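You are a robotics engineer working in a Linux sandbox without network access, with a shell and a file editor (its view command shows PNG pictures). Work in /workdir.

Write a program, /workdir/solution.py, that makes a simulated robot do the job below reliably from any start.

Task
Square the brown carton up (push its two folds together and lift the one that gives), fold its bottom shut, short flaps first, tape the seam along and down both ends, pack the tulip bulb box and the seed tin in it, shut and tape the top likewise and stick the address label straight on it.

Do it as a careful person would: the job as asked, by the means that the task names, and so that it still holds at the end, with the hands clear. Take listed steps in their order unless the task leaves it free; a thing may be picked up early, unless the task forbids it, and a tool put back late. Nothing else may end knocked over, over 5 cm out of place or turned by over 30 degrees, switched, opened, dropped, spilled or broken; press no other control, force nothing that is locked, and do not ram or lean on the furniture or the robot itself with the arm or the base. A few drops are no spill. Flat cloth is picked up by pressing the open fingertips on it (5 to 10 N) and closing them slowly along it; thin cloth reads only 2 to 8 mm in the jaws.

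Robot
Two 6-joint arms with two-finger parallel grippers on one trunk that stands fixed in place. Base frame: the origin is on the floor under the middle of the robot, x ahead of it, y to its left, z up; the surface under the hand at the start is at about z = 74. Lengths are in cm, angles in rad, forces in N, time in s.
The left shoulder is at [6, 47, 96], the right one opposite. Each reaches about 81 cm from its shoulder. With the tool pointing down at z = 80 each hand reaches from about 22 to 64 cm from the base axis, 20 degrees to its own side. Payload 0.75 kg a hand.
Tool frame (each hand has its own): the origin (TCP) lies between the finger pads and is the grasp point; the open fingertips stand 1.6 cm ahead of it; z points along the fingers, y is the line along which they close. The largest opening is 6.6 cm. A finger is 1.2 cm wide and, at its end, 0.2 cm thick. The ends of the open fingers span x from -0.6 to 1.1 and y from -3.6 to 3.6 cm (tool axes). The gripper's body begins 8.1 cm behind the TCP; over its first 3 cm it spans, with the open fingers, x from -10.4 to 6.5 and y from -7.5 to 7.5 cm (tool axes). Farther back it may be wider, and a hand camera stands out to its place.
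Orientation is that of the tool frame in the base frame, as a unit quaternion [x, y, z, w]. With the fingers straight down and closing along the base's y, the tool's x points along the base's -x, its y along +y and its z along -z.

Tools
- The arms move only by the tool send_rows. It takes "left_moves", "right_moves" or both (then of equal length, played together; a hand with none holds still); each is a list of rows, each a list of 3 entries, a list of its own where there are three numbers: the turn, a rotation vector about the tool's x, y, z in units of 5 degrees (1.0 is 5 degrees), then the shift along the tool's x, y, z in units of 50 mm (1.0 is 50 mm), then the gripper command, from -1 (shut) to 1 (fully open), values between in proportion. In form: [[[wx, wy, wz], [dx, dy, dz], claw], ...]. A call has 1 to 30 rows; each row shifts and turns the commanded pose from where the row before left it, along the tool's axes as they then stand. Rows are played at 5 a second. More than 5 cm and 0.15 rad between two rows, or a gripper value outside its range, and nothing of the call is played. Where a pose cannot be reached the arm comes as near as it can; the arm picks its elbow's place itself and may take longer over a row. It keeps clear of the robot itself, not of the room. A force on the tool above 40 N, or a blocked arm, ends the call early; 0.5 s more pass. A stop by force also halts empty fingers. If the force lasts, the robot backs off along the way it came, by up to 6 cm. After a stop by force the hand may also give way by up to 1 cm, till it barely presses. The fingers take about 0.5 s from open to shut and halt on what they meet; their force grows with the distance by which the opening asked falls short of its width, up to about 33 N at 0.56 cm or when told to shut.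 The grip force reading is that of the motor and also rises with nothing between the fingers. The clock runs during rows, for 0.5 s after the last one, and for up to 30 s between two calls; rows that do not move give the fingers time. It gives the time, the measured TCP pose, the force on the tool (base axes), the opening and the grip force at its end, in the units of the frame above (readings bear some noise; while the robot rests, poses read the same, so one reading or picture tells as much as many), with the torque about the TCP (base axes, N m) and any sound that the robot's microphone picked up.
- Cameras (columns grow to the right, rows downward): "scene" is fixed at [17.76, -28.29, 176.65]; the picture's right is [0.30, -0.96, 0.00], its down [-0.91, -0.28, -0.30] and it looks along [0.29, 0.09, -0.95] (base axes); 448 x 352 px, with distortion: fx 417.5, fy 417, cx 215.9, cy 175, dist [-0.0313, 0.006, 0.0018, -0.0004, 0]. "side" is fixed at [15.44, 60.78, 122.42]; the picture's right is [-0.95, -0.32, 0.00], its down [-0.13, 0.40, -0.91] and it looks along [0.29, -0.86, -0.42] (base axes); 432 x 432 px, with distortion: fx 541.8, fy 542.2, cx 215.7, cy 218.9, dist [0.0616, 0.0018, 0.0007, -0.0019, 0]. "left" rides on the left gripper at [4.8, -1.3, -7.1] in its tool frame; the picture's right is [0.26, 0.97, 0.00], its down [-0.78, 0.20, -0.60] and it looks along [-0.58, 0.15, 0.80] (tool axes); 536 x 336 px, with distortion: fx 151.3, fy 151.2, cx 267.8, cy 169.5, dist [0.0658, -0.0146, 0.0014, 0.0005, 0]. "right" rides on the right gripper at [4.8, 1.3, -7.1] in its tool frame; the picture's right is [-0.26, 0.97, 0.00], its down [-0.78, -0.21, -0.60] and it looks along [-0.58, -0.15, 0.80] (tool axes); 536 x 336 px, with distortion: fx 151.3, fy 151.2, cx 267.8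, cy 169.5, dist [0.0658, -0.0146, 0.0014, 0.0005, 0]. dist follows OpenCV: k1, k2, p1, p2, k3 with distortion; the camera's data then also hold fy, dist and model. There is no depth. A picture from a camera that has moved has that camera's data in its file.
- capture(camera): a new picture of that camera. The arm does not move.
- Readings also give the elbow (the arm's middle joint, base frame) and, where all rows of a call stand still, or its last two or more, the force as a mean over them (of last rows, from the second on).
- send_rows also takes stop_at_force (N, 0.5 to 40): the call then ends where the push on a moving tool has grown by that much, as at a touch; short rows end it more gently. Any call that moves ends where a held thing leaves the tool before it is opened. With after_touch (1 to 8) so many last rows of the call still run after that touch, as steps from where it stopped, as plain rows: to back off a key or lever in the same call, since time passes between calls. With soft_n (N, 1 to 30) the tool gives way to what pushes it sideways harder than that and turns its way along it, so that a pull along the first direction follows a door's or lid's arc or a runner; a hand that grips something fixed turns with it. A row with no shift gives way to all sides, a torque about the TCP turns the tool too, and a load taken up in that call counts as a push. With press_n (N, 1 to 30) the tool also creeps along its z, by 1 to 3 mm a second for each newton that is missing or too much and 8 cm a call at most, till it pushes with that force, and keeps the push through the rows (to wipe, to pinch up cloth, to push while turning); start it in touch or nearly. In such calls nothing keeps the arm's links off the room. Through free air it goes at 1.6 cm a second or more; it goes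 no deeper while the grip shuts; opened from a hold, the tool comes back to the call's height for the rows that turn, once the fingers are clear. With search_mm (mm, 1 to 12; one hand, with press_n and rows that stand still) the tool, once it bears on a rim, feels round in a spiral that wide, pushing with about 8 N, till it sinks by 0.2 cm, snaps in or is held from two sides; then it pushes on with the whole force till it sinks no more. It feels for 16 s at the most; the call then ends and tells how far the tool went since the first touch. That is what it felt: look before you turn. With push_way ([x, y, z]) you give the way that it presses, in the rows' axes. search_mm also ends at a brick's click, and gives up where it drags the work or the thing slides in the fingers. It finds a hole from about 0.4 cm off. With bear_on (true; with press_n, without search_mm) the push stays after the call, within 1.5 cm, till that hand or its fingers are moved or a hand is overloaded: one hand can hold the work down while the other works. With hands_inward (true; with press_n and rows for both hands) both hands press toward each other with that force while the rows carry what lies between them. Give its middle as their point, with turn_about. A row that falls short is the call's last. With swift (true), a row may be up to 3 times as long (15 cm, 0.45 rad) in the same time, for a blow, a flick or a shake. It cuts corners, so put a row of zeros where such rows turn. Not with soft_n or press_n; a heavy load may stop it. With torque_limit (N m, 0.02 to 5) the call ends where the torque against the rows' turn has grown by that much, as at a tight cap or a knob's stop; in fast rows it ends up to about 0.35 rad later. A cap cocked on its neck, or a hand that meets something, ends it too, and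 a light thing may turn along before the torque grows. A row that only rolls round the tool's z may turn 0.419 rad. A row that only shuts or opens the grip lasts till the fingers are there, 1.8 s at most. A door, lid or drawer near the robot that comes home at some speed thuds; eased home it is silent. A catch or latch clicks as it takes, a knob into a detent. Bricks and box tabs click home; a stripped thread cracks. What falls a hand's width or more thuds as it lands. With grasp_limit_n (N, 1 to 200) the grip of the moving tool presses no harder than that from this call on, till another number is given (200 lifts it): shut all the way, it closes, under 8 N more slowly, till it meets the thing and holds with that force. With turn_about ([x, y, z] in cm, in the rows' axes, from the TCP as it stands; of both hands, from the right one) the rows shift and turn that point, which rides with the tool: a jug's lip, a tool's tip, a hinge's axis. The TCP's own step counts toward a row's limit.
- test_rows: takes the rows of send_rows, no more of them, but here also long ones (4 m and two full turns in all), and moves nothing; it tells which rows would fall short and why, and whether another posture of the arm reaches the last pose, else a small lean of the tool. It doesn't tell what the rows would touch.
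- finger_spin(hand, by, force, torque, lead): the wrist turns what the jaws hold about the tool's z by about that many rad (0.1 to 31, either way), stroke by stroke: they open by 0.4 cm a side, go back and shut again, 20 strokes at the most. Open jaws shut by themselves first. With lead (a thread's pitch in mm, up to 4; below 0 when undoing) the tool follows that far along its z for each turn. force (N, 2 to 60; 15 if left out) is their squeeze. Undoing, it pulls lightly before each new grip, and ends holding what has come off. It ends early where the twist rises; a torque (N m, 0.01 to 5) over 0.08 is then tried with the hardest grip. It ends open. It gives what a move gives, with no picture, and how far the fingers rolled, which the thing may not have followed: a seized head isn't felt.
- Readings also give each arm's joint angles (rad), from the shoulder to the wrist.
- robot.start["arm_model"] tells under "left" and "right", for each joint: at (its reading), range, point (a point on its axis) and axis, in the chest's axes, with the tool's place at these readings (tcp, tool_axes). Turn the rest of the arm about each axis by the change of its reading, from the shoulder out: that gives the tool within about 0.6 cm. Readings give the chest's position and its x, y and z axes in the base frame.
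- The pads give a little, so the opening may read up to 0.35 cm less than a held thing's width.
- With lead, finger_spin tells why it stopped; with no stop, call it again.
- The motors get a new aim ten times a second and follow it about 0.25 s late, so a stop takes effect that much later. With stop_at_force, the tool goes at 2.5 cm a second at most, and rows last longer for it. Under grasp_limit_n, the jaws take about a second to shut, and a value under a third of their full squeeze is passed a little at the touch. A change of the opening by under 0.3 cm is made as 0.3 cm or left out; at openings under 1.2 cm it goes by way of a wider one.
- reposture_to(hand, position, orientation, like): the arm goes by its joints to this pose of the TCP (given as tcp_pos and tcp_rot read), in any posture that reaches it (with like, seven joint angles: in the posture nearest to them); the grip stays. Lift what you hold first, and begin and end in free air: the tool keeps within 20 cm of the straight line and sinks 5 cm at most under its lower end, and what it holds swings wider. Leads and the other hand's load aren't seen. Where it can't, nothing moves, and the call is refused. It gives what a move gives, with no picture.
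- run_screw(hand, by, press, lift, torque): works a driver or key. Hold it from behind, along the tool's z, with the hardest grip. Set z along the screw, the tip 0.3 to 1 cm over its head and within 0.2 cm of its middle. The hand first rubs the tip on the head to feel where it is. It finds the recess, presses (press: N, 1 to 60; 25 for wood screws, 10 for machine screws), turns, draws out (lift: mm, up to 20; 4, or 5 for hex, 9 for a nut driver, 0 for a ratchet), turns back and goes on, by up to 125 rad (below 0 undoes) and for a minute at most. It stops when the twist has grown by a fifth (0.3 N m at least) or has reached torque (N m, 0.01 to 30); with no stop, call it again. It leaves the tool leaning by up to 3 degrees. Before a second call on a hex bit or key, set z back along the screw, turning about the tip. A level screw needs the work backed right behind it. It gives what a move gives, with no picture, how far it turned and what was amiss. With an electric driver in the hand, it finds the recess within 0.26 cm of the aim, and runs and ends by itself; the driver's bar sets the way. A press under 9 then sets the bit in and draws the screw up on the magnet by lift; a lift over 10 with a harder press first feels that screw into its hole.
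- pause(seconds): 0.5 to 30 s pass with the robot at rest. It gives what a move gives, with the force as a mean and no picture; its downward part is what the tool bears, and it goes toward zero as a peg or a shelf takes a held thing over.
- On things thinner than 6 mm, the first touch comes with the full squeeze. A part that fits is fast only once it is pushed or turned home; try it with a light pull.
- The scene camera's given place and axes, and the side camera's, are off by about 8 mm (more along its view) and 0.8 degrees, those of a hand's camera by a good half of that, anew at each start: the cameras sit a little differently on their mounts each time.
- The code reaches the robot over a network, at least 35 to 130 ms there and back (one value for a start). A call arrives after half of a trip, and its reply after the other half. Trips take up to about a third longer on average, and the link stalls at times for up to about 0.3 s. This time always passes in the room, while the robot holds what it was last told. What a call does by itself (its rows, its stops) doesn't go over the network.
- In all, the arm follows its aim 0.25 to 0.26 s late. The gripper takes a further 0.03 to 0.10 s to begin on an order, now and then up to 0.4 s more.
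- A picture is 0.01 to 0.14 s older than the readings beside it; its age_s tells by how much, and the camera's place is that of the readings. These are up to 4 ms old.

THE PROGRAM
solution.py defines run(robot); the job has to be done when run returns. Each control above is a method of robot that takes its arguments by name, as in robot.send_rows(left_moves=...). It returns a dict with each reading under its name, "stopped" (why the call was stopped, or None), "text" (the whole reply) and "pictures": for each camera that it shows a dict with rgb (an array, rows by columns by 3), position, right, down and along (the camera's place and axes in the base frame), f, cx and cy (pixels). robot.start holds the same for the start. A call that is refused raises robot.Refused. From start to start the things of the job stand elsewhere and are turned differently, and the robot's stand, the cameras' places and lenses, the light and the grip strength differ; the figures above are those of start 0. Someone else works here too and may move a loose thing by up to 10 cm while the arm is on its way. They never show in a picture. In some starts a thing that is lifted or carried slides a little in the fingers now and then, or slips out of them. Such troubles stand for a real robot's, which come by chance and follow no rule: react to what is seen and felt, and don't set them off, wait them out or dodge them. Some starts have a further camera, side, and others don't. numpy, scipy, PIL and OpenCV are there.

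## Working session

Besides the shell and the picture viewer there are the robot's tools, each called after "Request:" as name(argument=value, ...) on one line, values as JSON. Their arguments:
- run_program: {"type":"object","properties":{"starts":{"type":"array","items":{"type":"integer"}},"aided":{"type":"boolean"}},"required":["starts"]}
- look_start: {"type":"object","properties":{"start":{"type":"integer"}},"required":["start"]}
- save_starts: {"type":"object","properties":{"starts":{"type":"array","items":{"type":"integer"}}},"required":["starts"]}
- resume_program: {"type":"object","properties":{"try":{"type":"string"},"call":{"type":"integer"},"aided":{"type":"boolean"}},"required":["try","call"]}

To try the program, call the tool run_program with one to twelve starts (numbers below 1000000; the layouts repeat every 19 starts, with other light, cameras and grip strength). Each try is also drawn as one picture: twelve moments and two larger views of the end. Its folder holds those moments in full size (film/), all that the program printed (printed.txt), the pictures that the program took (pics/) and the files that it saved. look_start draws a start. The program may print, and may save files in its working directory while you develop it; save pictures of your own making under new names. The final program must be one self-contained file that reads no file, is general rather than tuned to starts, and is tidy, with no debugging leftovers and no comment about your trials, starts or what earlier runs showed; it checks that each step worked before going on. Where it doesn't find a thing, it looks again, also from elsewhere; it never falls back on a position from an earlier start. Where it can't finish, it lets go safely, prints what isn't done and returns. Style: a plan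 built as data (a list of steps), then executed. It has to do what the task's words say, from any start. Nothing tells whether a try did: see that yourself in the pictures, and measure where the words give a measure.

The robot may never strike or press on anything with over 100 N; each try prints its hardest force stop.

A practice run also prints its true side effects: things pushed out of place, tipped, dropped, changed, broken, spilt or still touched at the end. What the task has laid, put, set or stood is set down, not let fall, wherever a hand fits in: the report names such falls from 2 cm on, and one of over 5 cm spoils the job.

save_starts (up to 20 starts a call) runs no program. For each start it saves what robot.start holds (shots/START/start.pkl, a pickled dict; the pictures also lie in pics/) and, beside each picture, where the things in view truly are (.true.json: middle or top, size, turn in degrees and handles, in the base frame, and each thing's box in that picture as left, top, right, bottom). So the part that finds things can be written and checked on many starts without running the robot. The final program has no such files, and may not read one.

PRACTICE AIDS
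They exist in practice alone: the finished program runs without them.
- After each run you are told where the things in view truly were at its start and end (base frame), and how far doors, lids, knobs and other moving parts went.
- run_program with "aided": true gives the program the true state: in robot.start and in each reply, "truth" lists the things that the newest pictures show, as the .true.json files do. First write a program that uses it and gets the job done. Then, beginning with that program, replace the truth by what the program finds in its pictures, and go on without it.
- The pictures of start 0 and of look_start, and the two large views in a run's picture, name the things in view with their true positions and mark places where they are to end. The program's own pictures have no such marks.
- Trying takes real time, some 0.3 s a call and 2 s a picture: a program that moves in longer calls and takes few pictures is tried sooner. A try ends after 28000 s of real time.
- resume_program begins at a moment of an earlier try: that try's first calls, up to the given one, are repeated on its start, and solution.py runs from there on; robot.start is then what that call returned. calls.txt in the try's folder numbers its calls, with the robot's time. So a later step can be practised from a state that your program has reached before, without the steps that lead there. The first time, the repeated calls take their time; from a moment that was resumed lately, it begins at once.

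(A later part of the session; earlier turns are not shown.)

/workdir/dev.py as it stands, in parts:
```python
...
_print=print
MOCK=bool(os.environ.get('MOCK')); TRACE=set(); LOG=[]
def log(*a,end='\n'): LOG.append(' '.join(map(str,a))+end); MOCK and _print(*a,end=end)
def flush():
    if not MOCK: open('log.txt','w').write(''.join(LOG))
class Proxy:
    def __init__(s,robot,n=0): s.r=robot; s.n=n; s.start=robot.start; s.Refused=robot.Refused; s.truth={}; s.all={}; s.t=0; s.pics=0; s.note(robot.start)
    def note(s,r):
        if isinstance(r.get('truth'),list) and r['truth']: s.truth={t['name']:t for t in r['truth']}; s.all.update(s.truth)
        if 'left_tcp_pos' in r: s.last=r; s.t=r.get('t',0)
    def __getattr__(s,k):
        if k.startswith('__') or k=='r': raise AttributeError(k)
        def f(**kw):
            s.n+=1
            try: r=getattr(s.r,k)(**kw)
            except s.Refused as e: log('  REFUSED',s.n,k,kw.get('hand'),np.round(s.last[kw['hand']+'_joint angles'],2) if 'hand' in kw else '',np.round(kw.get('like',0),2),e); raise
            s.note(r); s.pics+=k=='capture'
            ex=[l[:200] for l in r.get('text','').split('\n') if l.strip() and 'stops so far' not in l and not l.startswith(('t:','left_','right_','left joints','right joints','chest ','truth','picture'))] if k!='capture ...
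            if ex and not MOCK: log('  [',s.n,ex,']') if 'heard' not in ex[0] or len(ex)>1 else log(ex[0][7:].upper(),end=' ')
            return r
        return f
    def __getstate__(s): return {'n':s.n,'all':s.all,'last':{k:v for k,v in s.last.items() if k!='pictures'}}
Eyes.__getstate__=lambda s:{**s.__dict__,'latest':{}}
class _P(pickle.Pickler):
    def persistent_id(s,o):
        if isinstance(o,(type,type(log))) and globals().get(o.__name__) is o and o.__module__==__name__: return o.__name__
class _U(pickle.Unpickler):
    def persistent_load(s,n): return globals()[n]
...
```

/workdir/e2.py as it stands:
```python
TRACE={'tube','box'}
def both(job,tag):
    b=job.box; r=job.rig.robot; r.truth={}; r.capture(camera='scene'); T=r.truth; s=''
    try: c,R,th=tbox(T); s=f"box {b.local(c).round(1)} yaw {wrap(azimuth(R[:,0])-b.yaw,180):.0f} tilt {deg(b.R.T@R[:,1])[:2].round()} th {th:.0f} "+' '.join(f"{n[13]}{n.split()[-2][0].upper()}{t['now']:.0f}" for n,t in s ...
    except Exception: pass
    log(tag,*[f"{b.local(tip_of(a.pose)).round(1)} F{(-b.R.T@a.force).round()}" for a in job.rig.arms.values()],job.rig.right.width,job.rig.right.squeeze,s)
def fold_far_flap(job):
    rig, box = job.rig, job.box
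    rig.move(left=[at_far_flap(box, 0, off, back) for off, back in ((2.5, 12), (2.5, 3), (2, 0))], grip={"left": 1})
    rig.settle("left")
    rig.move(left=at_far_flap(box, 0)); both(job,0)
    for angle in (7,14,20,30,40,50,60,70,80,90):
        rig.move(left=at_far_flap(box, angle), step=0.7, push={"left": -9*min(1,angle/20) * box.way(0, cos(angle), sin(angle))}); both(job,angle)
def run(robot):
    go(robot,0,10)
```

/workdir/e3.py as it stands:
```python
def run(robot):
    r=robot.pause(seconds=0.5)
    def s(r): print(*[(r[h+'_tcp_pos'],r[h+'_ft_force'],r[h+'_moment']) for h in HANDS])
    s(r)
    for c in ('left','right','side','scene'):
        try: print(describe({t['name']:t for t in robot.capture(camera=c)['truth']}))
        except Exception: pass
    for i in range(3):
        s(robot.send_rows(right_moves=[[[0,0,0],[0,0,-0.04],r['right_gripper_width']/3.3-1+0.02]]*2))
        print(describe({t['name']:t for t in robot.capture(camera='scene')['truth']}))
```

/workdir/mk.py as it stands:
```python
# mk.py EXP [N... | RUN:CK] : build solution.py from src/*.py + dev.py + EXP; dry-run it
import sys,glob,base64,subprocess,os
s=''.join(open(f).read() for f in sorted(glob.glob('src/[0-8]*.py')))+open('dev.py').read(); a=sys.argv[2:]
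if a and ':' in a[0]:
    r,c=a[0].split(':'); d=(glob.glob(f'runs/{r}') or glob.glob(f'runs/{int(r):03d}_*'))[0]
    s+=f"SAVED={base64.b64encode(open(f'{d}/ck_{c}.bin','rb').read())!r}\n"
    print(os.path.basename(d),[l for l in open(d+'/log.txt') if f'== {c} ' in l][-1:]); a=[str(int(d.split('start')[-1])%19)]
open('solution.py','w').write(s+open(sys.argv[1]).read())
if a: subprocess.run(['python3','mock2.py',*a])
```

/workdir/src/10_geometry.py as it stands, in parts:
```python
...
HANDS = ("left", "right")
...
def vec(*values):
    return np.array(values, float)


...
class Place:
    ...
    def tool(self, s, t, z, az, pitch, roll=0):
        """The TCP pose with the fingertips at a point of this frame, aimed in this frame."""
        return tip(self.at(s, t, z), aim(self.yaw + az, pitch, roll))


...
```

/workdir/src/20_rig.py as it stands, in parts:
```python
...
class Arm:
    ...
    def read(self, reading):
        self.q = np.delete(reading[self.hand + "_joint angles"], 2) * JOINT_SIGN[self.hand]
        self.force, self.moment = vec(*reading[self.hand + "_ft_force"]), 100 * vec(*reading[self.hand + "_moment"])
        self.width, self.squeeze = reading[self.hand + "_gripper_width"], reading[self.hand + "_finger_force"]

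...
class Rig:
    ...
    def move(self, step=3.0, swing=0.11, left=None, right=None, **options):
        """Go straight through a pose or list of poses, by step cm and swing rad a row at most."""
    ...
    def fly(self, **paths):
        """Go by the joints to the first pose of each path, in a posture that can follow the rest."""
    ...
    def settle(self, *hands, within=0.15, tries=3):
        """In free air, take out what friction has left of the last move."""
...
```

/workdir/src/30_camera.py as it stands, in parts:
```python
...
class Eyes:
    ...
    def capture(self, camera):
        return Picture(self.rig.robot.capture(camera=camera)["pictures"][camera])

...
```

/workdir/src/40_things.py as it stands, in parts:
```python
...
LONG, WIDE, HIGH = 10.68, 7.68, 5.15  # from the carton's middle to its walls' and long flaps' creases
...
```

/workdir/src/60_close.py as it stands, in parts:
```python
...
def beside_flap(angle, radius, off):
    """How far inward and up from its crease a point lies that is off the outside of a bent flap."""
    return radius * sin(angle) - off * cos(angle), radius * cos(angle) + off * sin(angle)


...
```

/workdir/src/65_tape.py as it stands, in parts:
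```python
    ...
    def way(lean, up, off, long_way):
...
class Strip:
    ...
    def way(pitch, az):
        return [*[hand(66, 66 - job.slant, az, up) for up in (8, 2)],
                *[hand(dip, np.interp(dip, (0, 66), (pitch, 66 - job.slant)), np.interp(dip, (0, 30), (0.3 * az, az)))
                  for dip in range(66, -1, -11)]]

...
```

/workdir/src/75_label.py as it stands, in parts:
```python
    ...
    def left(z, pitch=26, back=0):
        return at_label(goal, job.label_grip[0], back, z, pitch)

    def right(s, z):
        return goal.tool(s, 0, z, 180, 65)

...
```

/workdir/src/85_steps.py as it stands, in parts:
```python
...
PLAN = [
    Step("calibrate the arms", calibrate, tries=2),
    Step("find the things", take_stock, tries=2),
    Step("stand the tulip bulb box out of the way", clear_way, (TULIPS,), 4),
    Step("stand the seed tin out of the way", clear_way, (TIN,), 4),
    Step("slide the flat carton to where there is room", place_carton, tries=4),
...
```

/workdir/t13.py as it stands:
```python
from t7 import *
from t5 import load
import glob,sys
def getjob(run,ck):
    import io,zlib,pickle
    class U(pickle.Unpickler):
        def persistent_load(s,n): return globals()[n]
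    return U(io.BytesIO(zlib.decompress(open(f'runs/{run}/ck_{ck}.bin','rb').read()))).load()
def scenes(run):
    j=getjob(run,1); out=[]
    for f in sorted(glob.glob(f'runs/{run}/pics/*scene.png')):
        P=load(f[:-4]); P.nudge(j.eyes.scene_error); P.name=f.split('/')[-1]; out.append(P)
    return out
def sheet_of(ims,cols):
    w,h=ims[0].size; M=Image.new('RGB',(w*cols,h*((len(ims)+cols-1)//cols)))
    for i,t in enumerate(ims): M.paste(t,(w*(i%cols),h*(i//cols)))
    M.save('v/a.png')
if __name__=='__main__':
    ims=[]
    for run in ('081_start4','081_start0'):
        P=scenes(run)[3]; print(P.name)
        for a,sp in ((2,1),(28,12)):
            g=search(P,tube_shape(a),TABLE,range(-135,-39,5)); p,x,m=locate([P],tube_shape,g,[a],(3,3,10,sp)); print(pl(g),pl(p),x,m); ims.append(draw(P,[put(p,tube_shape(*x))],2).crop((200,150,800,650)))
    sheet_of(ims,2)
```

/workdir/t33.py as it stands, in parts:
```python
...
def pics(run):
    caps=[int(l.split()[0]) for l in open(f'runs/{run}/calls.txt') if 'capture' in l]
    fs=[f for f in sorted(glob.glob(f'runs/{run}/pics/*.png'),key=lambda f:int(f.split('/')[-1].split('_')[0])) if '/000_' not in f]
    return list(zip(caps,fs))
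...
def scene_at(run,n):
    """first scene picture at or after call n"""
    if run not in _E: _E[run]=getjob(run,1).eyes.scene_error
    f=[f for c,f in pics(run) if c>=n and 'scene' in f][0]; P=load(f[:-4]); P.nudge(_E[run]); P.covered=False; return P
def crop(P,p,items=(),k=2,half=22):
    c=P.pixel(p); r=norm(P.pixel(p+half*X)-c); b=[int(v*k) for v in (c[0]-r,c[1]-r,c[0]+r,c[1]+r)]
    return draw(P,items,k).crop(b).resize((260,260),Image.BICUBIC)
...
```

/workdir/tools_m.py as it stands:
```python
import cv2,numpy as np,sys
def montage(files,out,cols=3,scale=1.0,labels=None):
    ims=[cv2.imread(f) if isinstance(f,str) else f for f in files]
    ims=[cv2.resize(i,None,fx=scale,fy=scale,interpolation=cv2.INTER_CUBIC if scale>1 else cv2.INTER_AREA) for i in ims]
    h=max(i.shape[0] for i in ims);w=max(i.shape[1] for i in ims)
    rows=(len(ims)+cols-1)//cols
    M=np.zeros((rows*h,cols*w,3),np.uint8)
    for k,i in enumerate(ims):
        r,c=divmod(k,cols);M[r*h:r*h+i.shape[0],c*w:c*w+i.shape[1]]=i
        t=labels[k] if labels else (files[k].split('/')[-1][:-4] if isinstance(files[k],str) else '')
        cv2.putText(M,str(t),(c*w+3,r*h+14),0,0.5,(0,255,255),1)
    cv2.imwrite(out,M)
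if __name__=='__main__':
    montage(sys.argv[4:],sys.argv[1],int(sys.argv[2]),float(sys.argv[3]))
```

```bash
cd /workdir
cat lg.sh; for s in 32 50; do W=170 ./lg.sh 107_start$s 6 10; done
```

```text
#!/bin/bash
# lg.sh RUNDIR first [last] : log of steps first..last
awk -v a="$2" -v b="${3:-99}" '/## [0-9]+ /{match($0,/## [0-9]+/); n=substr($0,RSTART+3,RLENGTH-3)+0} n>=a&&n<=b' runs/$1*/log.txt | sed 's/brown carton//; s/  */ /g; s/; the commanded pose.*//' | awk '$0!=p{print}{p=$0}' | cut -c1-${W:-190}
## 6 square the carton up
 see lying carton (30.7,-9.3,-67) [21.3] m=0.90 #187 | c=[ 37.2 -26. 77.2] yaw=-68 ez=0.00 a=[0.93 0.37 0. ] front err [0.2 0.4] 0.8
 [ 194 ["stopped in row 8 (left hand): the force on the tool changed by as much as was asked
 l tip [30.6 -8.7 74.6] err [-0.07 0.03 -0.07] [ 0.5 0.1 -0.2] F [ 3. -4. -3.] w 6.6
 r tip [ 43.3 -39.2 79.1] err [ 0.46 -0.03 0.53] [-0. -1. -0.3] F [ 5. -0. -2.] w 4.88
 leftW=21 c=[ 37.1 -25.6 77.1] yaw=-68 ez=0.00 a=[0.93 0.37 0. ]
 l tip [30.5 -8.6 74.6] err [-0.1 -0.02 0.05] [ 0.6 0.1 -0.1] F [ 0. -3. -2.] w 6.58
 r tip [ 41.3 -34.5 85.4] err [0.16 0.22 0.53] [ 0.2 -0.9 -0.2] F [ 6. -2. 0.] w 4.95
 leftW=52 c=[ 36. -23.1 80.6] yaw=-69 ez=0.02 a=[0.93 0.36 0. ]
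 l tip [30.5 -8.4 75.7] err [0.12 0.07 0.33] [0.2 0.3 0.1] F [ 1. -3. -5.] w 6.58
 r tip [ 37. -24.1 88.1] err [0.22 0.06 0.92] [ 0.3 -1.5 -0.4] F [-3. -5. 1.] w 6.18
 leftT=6 leftW=100 c=[ 34. -18.1 81.9] yaw=-70 ez=0.02 a=[0.94 0.34 0. ]
 [ 206 ["stopped in row 10 (right hand): the force on the tool changed by as much as was asked
 l tip [32.1 -8.8 94.7] err [ 0.09 -0.17 0.92] [-0.8 -0.6 0.1] F [ 3. -5. -2.] w 6.58
 r tip [ 38.8 -28.6 84.5] err [-0.21 0.41 0.02] [0.2 0. 0.8] F [ 2. -1. -1.] w 6.49
 leftW=135 c=[ 37.3 -24.6 79.6] yaw=-74 ez=0.00 a=[0.96 0.28 0. ]
 see lying carton (36.2,-18.9,-73) [88.8] m=0.90 #217 | c=[ 39. -29.6 81.9] yaw=-73 ez=0.00 a=[0.96 0.29 0. ] front err [0.3 0.4] -0.1
== 7 call 217 t 348
## 7 stand the carton bottom up
 see lying carton (36.2,-18.9,-73) [88.8] m=0.90 #217 | c=[ 39. -29.6 81.9] yaw=-73 ez=0.00 a=[0.96 0.29 0. ] front err [0.3 0.4] -0.1
 pinch [ 23 -30]
 l tip [ 19.9 41.4 104.2] err [-0.28 0.02 -0.2 ] [-0.4 0.3 0. ] F [-0. 1. 1.] w 6.58
 r tip [ 33.2 -31.3 89.5] err [ 0.7 -0.14 0.63] [-2.4 -4.6 0.7] F [-2. -3. 4.] w 1.43
 l tip [ 19.9 41.4 104.2] err [-0.28 0.02 -0.2 ] [-0.4 0.3 0. ] F [0. 1. 1.] w 6.58
 r tip [ 38.4 -12.8 92.8] err [ 1.22 -0.49 1.32] [ 1.7 -1. -2. ] F [ 2. -6. 16.] w 0.97
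 see standing carton (38.8,-13.7,-95) [ 1.4 0.4 0. -1. 4.2 0. 0. ] m=0.21 #234 | wall [ -1.6 -16.1 -5.2] -1.5
 see standing carton (29.1,-12.2,-83) [-1.1 -1.2 -1.8 -0.4 -0. 0.3 0.1] m=0.28 #240 | wall [-2.5 -6. -5.2] 10.8
== 8 call 240 t 389
## 8 fold the bottom's short flaps
 see standing carton (30.8,-11.7,-95) [ 6.1 4.4 1.3 1.2 -1.4 -0.1 0. ] m=0.37 #241 | wall [-0.5 -8. -5.2] -0.7
 l tip [31.4 -5.3 95.9] err [-0.39 -0.07 0.36] [-0.1 -0.3 -0.3] F [-4. 6. -0.] w 6.56
 r tip [ 30.3 -18.1 95.9] err [0.47 0.21 0.66] [ 0.5 -0.9 -0.3] F [-2. -4. 5.] w 6.56
 leftB=5 leftW=36 rightB=5 c=[ 33.9 -12.3 86.6] yaw=-43 ez=0.00 a=[ 0. 0. -1.]
 l tip [31.3 -5.7 91.4] err [ 0.08 0.24 -0.29] [ 0.4 -0.1 0.3] F [ 1. -1. 2.] w 6.58
 r tip [ 30.3 -17.7 91.4] err [ 0.48 -0.22 0.23] [ 0.3 -0.6 -0.6] F [ 2. -1. 6.] w 6.58
 leftW=35 c=[ 33.4 -11.9 86.7] yaw=-38 ez=0.00 a=[ 0.01 0.01 -1. ]
 see standing carton (39.7,-17.5,-93) [ 0.7 0. -0.7 53. 53. 0.1 0.1] m=0.17 #256 | wall [ 2.8 -15.3 -5.2] -42.4
 see standing carton (30.8,-14.3,-93) [-0. 0. 0. 53. 53. 0. 0.] m=0.04 #262 | wall [ 5.3 -6.2 -5.2] -42.4
 see standing carton (30.6,-20.4,-161) [ 0.2 1. 0. 53. 53. -0. -0.7] m=0.22 #266 | wall [ 5.6 -3.1 -5.2] 69.5
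Trouble with 'fold the bottom's short flaps': the standing carton is not to be seen
GAVE UP at 8
## 6 square the carton up
 see lying carton (32.7,-10.3,-92) [19.] m=0.93 #295 | c=[ 31.7 -28.2 77.1] yaw=-93 ez=0.00 a=[ 1. -0.06 0. ]
 [ 305 ["stopped in row 7 (left hand): the force on the tool changed by as much as was asked
 l tip [32.7 -9.7 74.5] err [0.2 0.09 0.36] [ 0.2 -0.2 -0.1] F [-2. 5. 2.] w 6.59
 r tip [ 31.4 -42.9 78.5] err [ 0.4 -0.22 0.31] [-0.3 -0.7 -0.3] F [ 4. -2. -2.] w 4.86
 leftW=18 c=[ 31.7 -28.2 76.8] yaw=-93 ez=0.00 a=[ 1. -0.06 0. ]
 l tip [32.7 -9.6 74.5] err [ 0.11 -0.07 0.21] [ 0.2 -0.4 0. ] F [2. 1. 2.] w 6.59
 r tip [ 31.6 -37.6 85.4] err [0.5 0.09 0.67] [ 0.1 -1.4 -0.2] F [ 0. -2. -2.] w 4.9
 leftW=49 c=[ 31.9 -25.2 80.7] yaw=-93 ez=0.04 a=[ 1. -0.06 0. ]
 l tip [32.7 -9.4 75.7] err [ 0.3 0.47 -0.39] [0.5 0.3 0.4] F [ 2. -1. -5.] w 6.59
 r tip [ 32.1 -26.4 88.1] err [0.46 0.22 0.53] [ 0.5 -1.1 -0.1] F [-4. -4. 3.] w 6.37
 leftW=98 c=[ 32.2 -19.4 81.8] yaw=-93 ez=0.00 a=[ 1. -0.05 0. ]
 [ 316 ["stopped in row 11 (right hand): the force on the tool changed by as much as was asked
 l tip [33.1 1.7 94.7] err [-0.08 0.21 1.02] [-0.7 -0.2 -0. ] F [ 0. -0. -1.] w 6.59
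 r tip [ 32.5 -19. 84.4] err [0.03 0.03 0.03] [ 0. -0. -0.1] F [ 2. 0. -0.] w 6.59
 leftW=135 c=[ 32.3 -15.5 79.7] yaw=-93 ez=0.00 a=[ 1. -0.05 0. ]
 see lying carton (32.3,-9.0,-92) [88.3] m=0.98 #327 | c=[ 31.8 -20.4 81.9] yaw=-93 ez=0.00 a=[ 1. -0.05 0. ]
== 7 call 327 t 514
## 7 stand the carton bottom up
 see lying carton (32.3,-9.0,-92) [88.3] m=0.98 #327 | c=[ 31.8 -20.4 81.9] yaw=-93 ez=0.00 a=[ 1. -0.05 0. ]
 pinch [18 0]
 l tip [ 19.3 42.2 104. ] err [-0.26 0.02 -0.29] [-0.1 0.7 -0.1] F [-1. 1. -1.] w 6.59
 r tip [ 25.4 -19.9 89.5] err [0.11 0.04 0.15] [-0.4 -0.4 0.4] F [-1. 0. 7.] w 0.36
 l tip [ 19.3 42.2 104. ] err [-0.26 0.02 -0.29] [-0.1 0.7 -0.1] F [-0. 0. -1.] w 6.59
 r tip [44. -8.1 92.8] err [0.15 0.16 0.61] [ 0.4 -0.4 0.2] F [ 5. 4. 12.] w 0.29
 see standing carton (37.0,-11.0,-61) [6.7 3.1 1.7 4. 1.8 0.1 0.3] m=0.43 #341 | wall [-0.6 -7.6 -5.2] 1.8
== 8 call 341 t 544
## 8 fold the bottom's short flaps
 see standing carton (37.0,-10.9,-61) [6.7 3.1 1.7 4.1 1.7 0.1 0.3] m=0.43 #341 | wall [-0.6 -7.6 -5.2] 1.8
 l tip [33.9 -5.3 95.9] err [-0.25 0.03 0.38] [ 0.3 -0.2 -0.4] F [-8. 12. 3.] w 6.59
 r tip [ 40.1 -16.6 95.9] err [ 1.35 -1.4 -0.22] [-0.5 0.2 -2.9] F [ 6. -6. 4.] w 6.59
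 backB=-3 frontB=-15 leftB=41 leftW=69 rightB=16 c=[ 38.1 -10. 86.6] yaw=-41 ez=0.00 a=[ 0. 0. -1.]
 l tip [34. -5.6 91.4] err [ 0.19 -1.03 3.34] [-3.4 -2.5 -0.9] F [-1. -1. 20.] w 6.59
 r tip [ 39.9 -16.3 91.4] err [ 2.7 -2.09 0.59] [ 0.2 -0.7 -5.5] F [ 9. -6. 10.] w 6.52
 backB=-3 frontB=-33 leftB=59 leftW=68 rightB=13 c=[38.2 -9.8 86.6] yaw=-40 ez=0.00 a=[ 0. 0. -1.]
 see standing carton (36.7,-10.9,-55) [ 1. 0. -2.7 53. 53. -1.2 -0.4] m=0.22 #357 | wall [-1.9 -5.6 -5.2] -14.2
 see standing carton (35.4,-10.6,-58) [ 0.4 -1.7 0.6 53. 53. -0.2 -0. ] m=0.30 #363 | wall [-0.6 -4.8 -5.2] -16.7
== 9 call 363 t 576
## 9 fold the bottom's far long flap
Trouble with 'fold the bottom's far long flap': the fingers did not catch the short flaps
## 8 fold the bottom's short flaps
 see standing carton (37.1,-8.7,-62) [ 3.1 -2.3 -8.2 -0. -0.3 -0. 0.5] m=0.27 #398 | wall [ 4. -6.7 -5.2] 0.4
 see standing carton (35.3,-3.1,-64) [ 0. 1.2 0. 0.1 -0.3 0. 0.1] m=0.17 #404 | wall [10.1 -7.3 -5.2] -2.2
 see standing carton (36.6,-13.9,-61) [ 3.1 0. 0. 0. 0. -0.4 0. ] m=0.23 #408 | wall [-0.4 -3.8 -5.2] 1.1
Trouble with 'fold the bottom's short flaps': the standing carton is not to be seen
GAVE UP at 8
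```

```bash
cd /workdir && cat > t35.py <<'E'
from t33 import *
ims=[]
for run,ns in (('107_start32',(217,234,246,256)),('107_start50',(327,341,346,357))):
    for n in ns:
        P=scene_at(run,n); ims.append(crop(P,vec(36,-16,88),half=25).resize((320,320)))
sheet_of(ims,4)
E
python3 t35.py; sed -n 218,234p runs/107_start32/calls.txt | tr '\n' ';'
```

```text
218 352.8 s reposture_to;219 353.7 s send_rows;220 355.1 s send_rows;221 356.9 s send_rows;222 360.6 s send_rows;223 362.4 s send_rows;224 367.0 s send_rows;225 367.9 s send_rows;226 368.9 s send_rows;227 369.9 s send_rows;228 371.8 s send_rows;229 373.2 s send_rows;230 374.6 s send_rows;231 375.5 s send_rows;232 379.9 s reposture_to;233 381.0 s send_rows;234 381.0 s capture;
```

View /workdir/v/a.png

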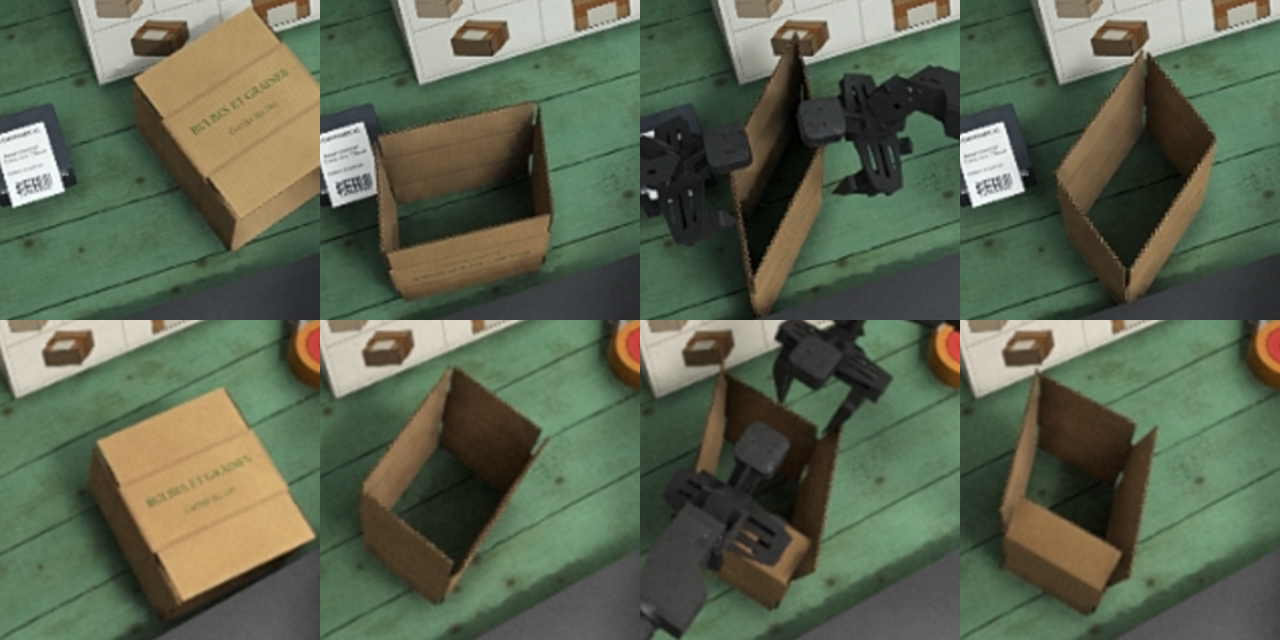

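```bash
cd /workdir && python3 - <<'E'
s=open('e2.py').read(); both=s[s.index('def both'):s.index('def fold_far')]
open('dev.py','a').write(both.replace('def both(','def trace_both('))
open('e3.py','w').write('''TRACE=set()
def crease_short_flaps(job):
    rig, box = job.rig, job.box

    def hand(side, angle, off=0.5, up=0):
        inward, z = beside_flap(angle, np.interp(angle, (60, 96), (6.2, 4.6)), off)
        return box.tool(side * (LONG - inward), 0, z - 0.4 + up, 90 + 90 * side, 60)

    def go(*stages, push=0, **options):
        rig.move(left=[hand(-1, *stage) for stage in stages], right=[hand(1, *stage) for stage in stages],
                 push={"left": box.way(push), "right": box.way(-push)}, **options)
        trace_both(job,stages[-1]); rig.robot.capture(camera='left'); rig.robot.capture(camera='right')

    rig.left.grip = rig.right.grip = 1
    rig.fly(**{name: [hand(side, 0, 3, 8), hand(side, 0, 2), hand(side, 96)] for name, side in zip(HANDS, (-1, 1))})
    trace_both(job,'fly')
    go((0, 2))
    rig.settle(*HANDS)
    go((0, 0.8), step=1.3)
    go((16,), push=3, step=1)
    go((32,), push=2.5, step=1)
    go((48,), push=2.5, step=1)
    raise KeyError('enough')
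def run(robot):
    go(robot,8,9)
''')
E
python3 mk.py e3.py 107_start32:8 | tail -3 | cut -c1-200
```

```text
KeyError: 'enough'

107_start32 ['== 8 call 240 t 389\n']
```

Request:
resume_program(try="107_start32", call=240, aided=true)

```text
start 32: the program ran to its end; ended at 404 s after 27 calls; force stops 0; side effects: order carton left bottom is still touched; order carton right bottom is still touched; order carton back bottom is still touched; order carton front bottom is still touched; picture: runs/108_start32/film.png
truly, at the start (base frame, cm): brown carton middle [30.0, -22.0, 74.2], turned -90.0 degrees; tulip bulb box middle [24.3, -0.1, 77.5], turned -107.0 degrees; brown carton inside top [25.5, -22.0, 81.8], turned -90.0 degrees; seed tin middle [35.9, 10.0, 77.7], turned -171.0 degrees; address label middle [44.0, 1.5, 81.5], turned -90.0 degrees; label feeder middle [46.6, 1.5, 77.7], turned -90.0 degrees; brown carton left top flap middle [38.5, -19.0, 74.8], turned to 0.0 degrees (shut 90.0, open 0.0); brown carton left wall middle [30.0, -19.0, 74.8], turned to 2.0 degrees (shut 90.0, open 0.0); brown carton back top flap middle [38.9, -37.0, 75.1], turned to 0.0 degrees (shut 90.0, open 0.0); brown carton back wall middle [30.0, -37.0, 75.1], turned to 178.0 degrees (shut 90.0, open 0.0); brown carton right top flap middle [38.5, -40.0, 74.4], turned to -0.0 degrees (shut 90.0, open 0.0); brown carton front top flap middle [38.9, -22.0, 74.2], turned to 0.0 degrees (shut 90.0, open 0.0); brown carton right wall middle [30.0, -40.0, 74.4], turned to 2.0 degrees (shut 90.0, open 0.0); brown carton left bottom flap middle [21.5, -19.0, 74.8], turned to 0.0 degrees (shut 90.0, open 0.0); brown carton back bottom flap middle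 [21.1, -37.0, 75.1], turned to 0.0 degrees (shut 90.0, open 0.0); brown carton front bottom flap middle [21.1, -22.0, 74.2], turned to 0.0 degrees (shut 90.0, open 0.0)
truly, at the end (base frame, cm): brown carton middle [24.3, -8.6, 86.6], turned -68.0 degrees; tulip bulb box middle [46.4, 17.7, 77.5], turned -107.0 degrees; brown carton inside top [31.4, -5.7, 91.1], turned -68.0 degrees; seed tin middle [38.1, 25.7, 77.7], turned -171.0 degrees; address label middle [44.0, 1.5, 81.5], turned -90.0 degrees; brown carton right bottom flap middle [35.8, -20.3, 94.8], turned to 22.7 degrees (shut 90.0, open 0.0); brown carton left bottom flap middle [26.8, -3.2, 94.8], turned to 22.5 degrees (shut 90.0, open 0.0); brown carton back bottom flap middle [39.2, -14.5, 95.4], turned to -16.4 degrees (shut 90.0, open 0.0); brown carton front bottom flap middle [23.3, -9.0, 95.4], turned to -16.2 degrees (shut 90.0, open 0.0); brown carton right wall middle [35.1, -21.7, 86.6], turned to 42.3 degrees (shut 90.0, open 0.0); brown carton left wall middle [27.4, -1.9, 86.6], turned to 42.3 degrees (shut 90.0, open 0.0); brown carton back wall middle [38.2, -14.9, 86.6], turned to 137.7 degrees (shut 90.0, open 0.0); brown carton right top flap middle [35.1, -21.7, 78.2], turned to 0.1 degrees (shut 90.0, open 0.0); brown carton left top flap middle [27.4, -1.9, 78.2], turned to 1.2 degrees (shut 90.0, open 0.0); brown carton back top flap middle [38.2, -14.9, 77.8], turned to -0.9 degrees (shut 90.0, open 0.0); brown carton front top flap middle [24.1, -8.7, 77.8], turned to -2.9 degrees (shut 90.0, open 0.0)
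truly, parts that move: brown carton left top flap turns from 90 (shut) to 0 (open) degrees: 0 at the start, 0 to 6.2 on the way, 1.2 at the end; brown carton left wall turns from 90 (shut) to 0 (open) degrees: 2 at the start, 2 to 135 on the way, 42.3 at the end; brown carton back top flap turns from 90 (shut) to 0 (open) degrees: 0 at the start, -0.9 to 2.3 on the way, -0.9 at the end; brown carton back wall turns from 90 (shut) to 0 (open) degrees: 178 at the start, 45 to 178 on the way, 137.7 at the end; brown carton right top flap turns from 90 (shut) to 0 (open) degrees: -0 at the start, -0 to 0.1 on the way, 0.1 at the end; brown carton front top flap turns from 90 (shut) to 0 (open) degrees: 0 at the start, -2.9 to 1.1 on the way, -2.9 at the end; brown carton right wall turns from 90 (shut) to 0 (open) degrees: 2 at the start, 2 to 135 on the way, 42.3 at the end; brown carton left bottom flap turns from 90 (shut) to 0 (open) degrees: 0 at the start, 0 to 22.5 on the way, 22.5 at the end
CRASH KeyError('enough')
```

```bash
cd /workdir && ls runs | tail -2; grep -v "^ *File\|^    " runs/108*/log.txt | cut -c1-200; cat sv.py
```

```text
108_start32
mock
## 8 fold the bottom's short flaps
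   see standing carton (30.6,-11.8,-94) [ 6.   4.3  1.4  1.  -1.2 -0.1 -0. ] m=0.37 #241 |  wall [-0.5 -8.  -5.2] -0.4
fly [-13.8  -0.2  14.5] F[4. 3. 2.] [13.8 -0.1 14.2] F[-2.  3.  2.] 6.56 0.0 box [ 0.5 -0.4 -5.2] yaw 0 tilt [0. 0.] th 82 
(0, 2) [-12.7   0.2   5.6] F[ 1.  0. -1.] [12.9  0.   5.8] F[-0. -0. -2.] 6.56 0.1 box [ 0.5 -0.4 -5.2] yaw 0 tilt [0. 0.] th 82 
(0, 0.8) [-11.4  -0.    5.9] F[4. 3. 1.] [11.5  0.1  5.5] F[-3.  3.  0.] 6.56 0.1 box [ 0.2 -0.1 -5.2] yaw 2 tilt [0. 0.] th 82 
(16,) [-9.4  0.   5.9] F[5. 4. 1.] [9.4 0.1 5.6] F[-5.  2. -0.] 6.56 0.1 box [-0.   0.1 -5.2] yaw 17 tilt [0. 0.] th 73 lB11 rB10
(32,) [-8.1  0.5  5.8] F[12.  5. -3.] [8.2 0.7 5.1] F[-8.  2. -3.] 6.53 0.1 box [ 0.   0.2 -5.2] yaw 24 tilt [0. 0.] th 58 bB-7 fB-7 lB17 rB17
(48,) [-6.8  1.1  5.4] F[14.  6. -9.] [7.  1.2 4.5] F[-11.  -1.  -8.] 6.47 0.1 box [-0.1  0.6 -5.2] yaw 27 tilt [0. 0.] th 42 bB-16 fB-16 fT-3 lB22 rB23
CRASH KeyError('enough')
Traceback (most recent call last):
KeyError: 'enough'

# sv.py RUN cols scale [filter regex] [first:last] -> v/a.png
import sys,glob,re
from tools_m import *
r=glob.glob(f'runs/{sys.argv[1].zfill(3)}*')[0]
F=[f for f in sorted(glob.glob(r+'/pics/*.png')) if '/000_' not in f and re.search(sys.argv[4] if len(sys.argv)>4 else '',f.split('/')[-1])]
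if len(sys.argv)>5: F=eval('F['+sys.argv[5]+']')
print(len(F)); montage(F,'v/a.png',int(sys.argv[2]),float(sys.argv[3]))
```

```bash
cd /workdir && for d in runs/10[0-7]*; do ./lg.sh $(basename $d) 7 8 | awk -v d=$(basename $d) '/see lying/{l=$5} /pinch/{p=$0} /see standing/&&!s{s=$4" "$5" "$6} /r tip/&&w==""{w=$NF} /leftW/{t=t" | "$0} END{gsub(/ c=\[[^]]*\]| ez=[^ ]*| a=\[[^]]*\]/,"",t); if(s)print d,l,p,"w",w,s,t}' | cut -c1-200; done | sed 's/left/l/g; s/right/r/g; s/front/f/g; s/back/b/g; s/ pinch//; s/yaw=//g'
```

```text
100_start10 [82.3]  [13 0] w 0.36 (38.7,-11.5,-61) [ 1.1  |  lB=45 lW=88 rB=42 -61 |  lB=91 lW=89 rB=93 -61
100_start12 [86.1]  [13 0] w 0.35 (38.3,-11.8,-62) [ 2.1  |  lB=44 lW=88 rB=43 -62 |  lB=86 lW=89 rB=94 -62
100_start3 [92.2]  [13 0] w 0.36 (38.9,-12.7,-60) [ 1.5  |  lB=44 lW=88 rB=43 -59 |  lB=92 lW=88 rB=94 -59
100_start6 [85.]  [18 0] w 0.35 (38.1,-11.4,-61) [ 1.2  |  lB=46 lW=88 rB=43 -60 |  lB=88 lW=88 rB=94 -60
100_start8 [84.8]  [18 0] w 0.36 (36.8,-12.3,-62) [ 1.2  |  lB=45 lW=88 rB=38 -61 |  lB=89 lW=88 rB=94 -61
100_start9 [88.3]  [13 0] w 0.35 (38.7,-12.2,-62) [ 1.3  |  lB=43 lW=89 rB=43 -61 |  lB=88 lW=89 rB=92 -61
101_start14 [88.6]  [13 0] w 0.31 (38.0,-12.7,-62) [ 1.8  |  lB=42 lW=88 rB=40 -61 |  lB=85 lW=88 rB=92 -61 |  lB=52 lW=89 rB=60 -59 |  lB=93 lW=8
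101_start3 [92.5]  [18 0] w 0.36 (37.9,-12.8,-62) [ 1.1  |  lB=43 lW=88 rB=38 -61 |  lB=87 lW=88 rB=93 -61
101_start6 [82.4]  [18 0] w 0.39 (37.1,-12.0,-62) [ 1.4  |  lB=45 lW=88 rB=42 -61 |  lB=90 lW=88 rB=94 -61
102_start20 [84.1]  [13 0] w 0.35 (39.2,-11.9,-60) [ 3.3  |  lB=43 lW=88 rB=41 -58 |  lB=92 lW=88 rB=93 -58 |  bB=7 lB=54 lW=88 rB=81 -71 |  bB=7 
102_start21 [87.7]  [18 0] w 0.35 (33.6,-12.7,-69) [ 2.9  |  lB=41 lW=87 rB=42 -67 |  fT=3 lB=86 lW=88 rB=93 -67
102_start22 [88.5]  [13 0] w 0.36 (37.0,-11.4,-62) [ 1.2  |  lB=45 lW=88 rB=40 -61 |  lB=91 lW=88 rB=94 -61
102_start23 [93.9]  [13 0] w 0.34 (36.8,-11.9,-62) [ 1.7  |  lB=44 lW=88 rB=42 -60 |  lB=88 lW=88 rB=89 -60
102_start26 [88.4]  [13 0] w 0.34 (37.9,-12.0,-62) [ 1.9  |  lB=43 lW=87 rB=39 -60 |  lB=86 lW=87 rB=91 -60
102_start29 [88.3]  [13 0] w 0.34 (36.7,-11.1,-62) [ 2.3  |  lB=45 lW=88 rB=38 -61 |  lB=94 lW=88 rB=88 -61
102_start30 [92.3]  [18 0] w 0.39 (34.9,-13.2,-70) [ 2.7  |  lB=45 lW=87 rB=44 -68 |  lB=89 lW=87 rB=90 -68
102_start31 [88.6]  [13 0] w 0.36 (37.4,-11.9,-63) [ 1.6  |  lB=44 lW=89 rB=39 -63 |  lB=88 lW=89 rB=90 -63
102_start33 [87.7]  [23 0] w 0.35 (36.8,-11.4,-61) [ 1.5  |  lB=45 lW=88 rB=41 -59 |  lB=87 lW=88 rB=92 -59
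102_start34 [97.]  [13 0] w 0.36 (36.8,-11.7,-62) [ 2.2  |  lB=44 lW=88 rB=39 -61 |  lB=85 lW=88 rB=89 -61
102_start35 [88.7]  [13 0] w 0.32 (39.1,-12.2,-61) [ 1.9  |  lB=45 lW=88 rB=42 -59 |  lB=92 lW=88 rB=91 -59
103_start20 [103.4]  [13 0] w 0.39 (39.7,-12.6,-61) [ 2.9  |  lB=41 lW=88 rB=40 -59 |  lB=84 lW=88 rB=90 -59
103_start21 [87.8]  [18 0] w 0.39 (33.7,-12.5,-68) [ 2.8  |  fB=-9 lB=41 lW=88 rB=41 -67 |  fB=-9 lB=89 lW=88 rB=89 -67
103_start29 [88.6]  [13 0] w 0.34 (36.8,-11.5,-62) [ 2.3  |  lB=44 lW=88 rB=37 -60 |  lB=92 lW=88 rB=93 -60
103_start33 [87.2]  [13 0] w 0.35 (36.9,-11.7,-61) [ 1.9  |  lB=45 lW=87 rB=39 -59 |  lB=87 lW=88 rB=94 -59
105_start20 [84.1]  [13 0] w 0.35 (39.0,-11.9,-61) [ 2.9  |  lB=43 lW=89 rB=45 -59 |  lB=88 lW=89 rB=93 -59
105_start32 [88.8]  [ 23 -30] w 1.69 (30.5,-12.7,-92) [-1.8 3.3  |  bB=-3 fB=-3 lB=41 lW=83 rB=42 -85 |  lB=89 lW=87 rB=94 -86
105_start36 [87.2]  [13 0] w 0.34 (36.7,-11.9,-62) [ 1.9  |  lB=44 lW=88 rB=39 -60 |  lB=90 lW=88 rB=94 -60 |  lB=52 lW=88 rB=72 -64 |  fT=6 lB=5
105_start37 [88.6]  [18 0] w 0.35 (37.1,-11.3,-64) [ 0.7  |  lB=41 lW=89 rB=39 -63 |  lB=81 lW=89 rB=92 -63 |  lB=51 lW=90 rB=72 -88 |  lB=51 lW=9
105_start41 [97.6]  [18 0] w 0.38 (37.8,-12.1,-62) [ 3.3  |  lB=45 lW=87 rB=39 -59 |  lB=93 lW=88 rB=96 -59
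105_start44 [79.7]  [18 0] w 0.33 (37.1,-11.9,-62) [ 2.4  |  lB=46 lW=87 rB=42 -59 |  lB=90 lW=88 rB=94 -59
105_start46 [86.2]  [13 0] w 0.34 (37.7,-11.7,-62) [ 1.8  |  lB=43 lW=89 rB=40 -61 |  lB=87 lW=89 rB=91 -61
107_start20 [86.5]  [18 0] w 0.35 (39.1,-11.6,-61) [ 3.2  |  lB=43 lW=88 rB=41 -59 |  lB=97 lW=89 rB=90 -59 |  bB=4 lB=58 lW=89 rB=77 -54 |  bB=3 
107_start32 [88.8]  [ 23 -30] w 1.43 (38.8,-13.7,-95) [ 1.4  |  lB=5 lW=36 rB=5 -43 |  lW=35 -38
107_start36 [88.2]  [13 0] w 0.31 (36.9,-11.8,-62) [ 1.  |  lB=44 lW=89 rB=37 -61 |  lB=90 lW=89 rB=92 -61
107_start37 [88.9]  [18 0] w 0.39 (37.5,-11.2,-63) [ 0.9  |  lB=42 lW=89 rB=40 -62 |  lB=84 lW=89 rB=89 -62
107_start38 [88.3]  [13 0] w 0.32 (38.7,-12.1,-62) [ 1.1  |  lB=43 lW=88 rB=42 -61 |  lB=92 lW=88 rB=93 -61
107_start39 [89.]  [13 0] w 0.34 (38.8,-12.4,-62) [ 0.7  |  lB=43 lW=88 rB=40 -59 |  lB=90 lW=88 rB=91 -59
107_start40 [87.6]  [18 0] w 0.36 (33.9,-12.6,-70) [ 3.3  |  fB=-8 lB=40 lW=87 rB=41 -67 |  fB=-8 lB=85 lW=88 rB=92 -67
107_start42 [101.8]  [13 0] w 0.39 (38.5,-11.3,-62) [ 1.4  |  lB=44 lW=88 rB=39 -60 |  lB=86 lW=88 rB=89 -60
107_start45 [89.]  [18 0] w 0.37 (37.5,-11.7,-62) [ 1.6  |  fB=-9 lB=42 lW=88 rB=40 -61 |  fB=-9 lB=86 lW=88 rB=90 -61 |  see standing carton (27.4,16.3,-55) 
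107_start48 [98.3]  [13 0] w 0.32 (37.7,-12.0,-62) [ 1.4  |  lB=45 lW=88 rB=37 -60 |  lB=92 lW=88 rB=91 -60
107_start49 [84.]  [18 0] w 0.39 (33.8,-12.9,-69) [ 2.  |  lB=44 lW=88 rB=42 -67 |  lB=91 lW=88 rB=93 -67
107_start50 [88.3]  [18 0] w 0.36 (37.0,-11.0,-61) [6.7 3.1  |  bB=-3 fB=-15 lB=41 lW=69 rB=16 -41 |  bB=-3 fB=-33 lB=59 lW=68 rB=13 -40awk: fatal: cannot open file `runs/104_start20*/log.txt' for reading: No such file or directory
```

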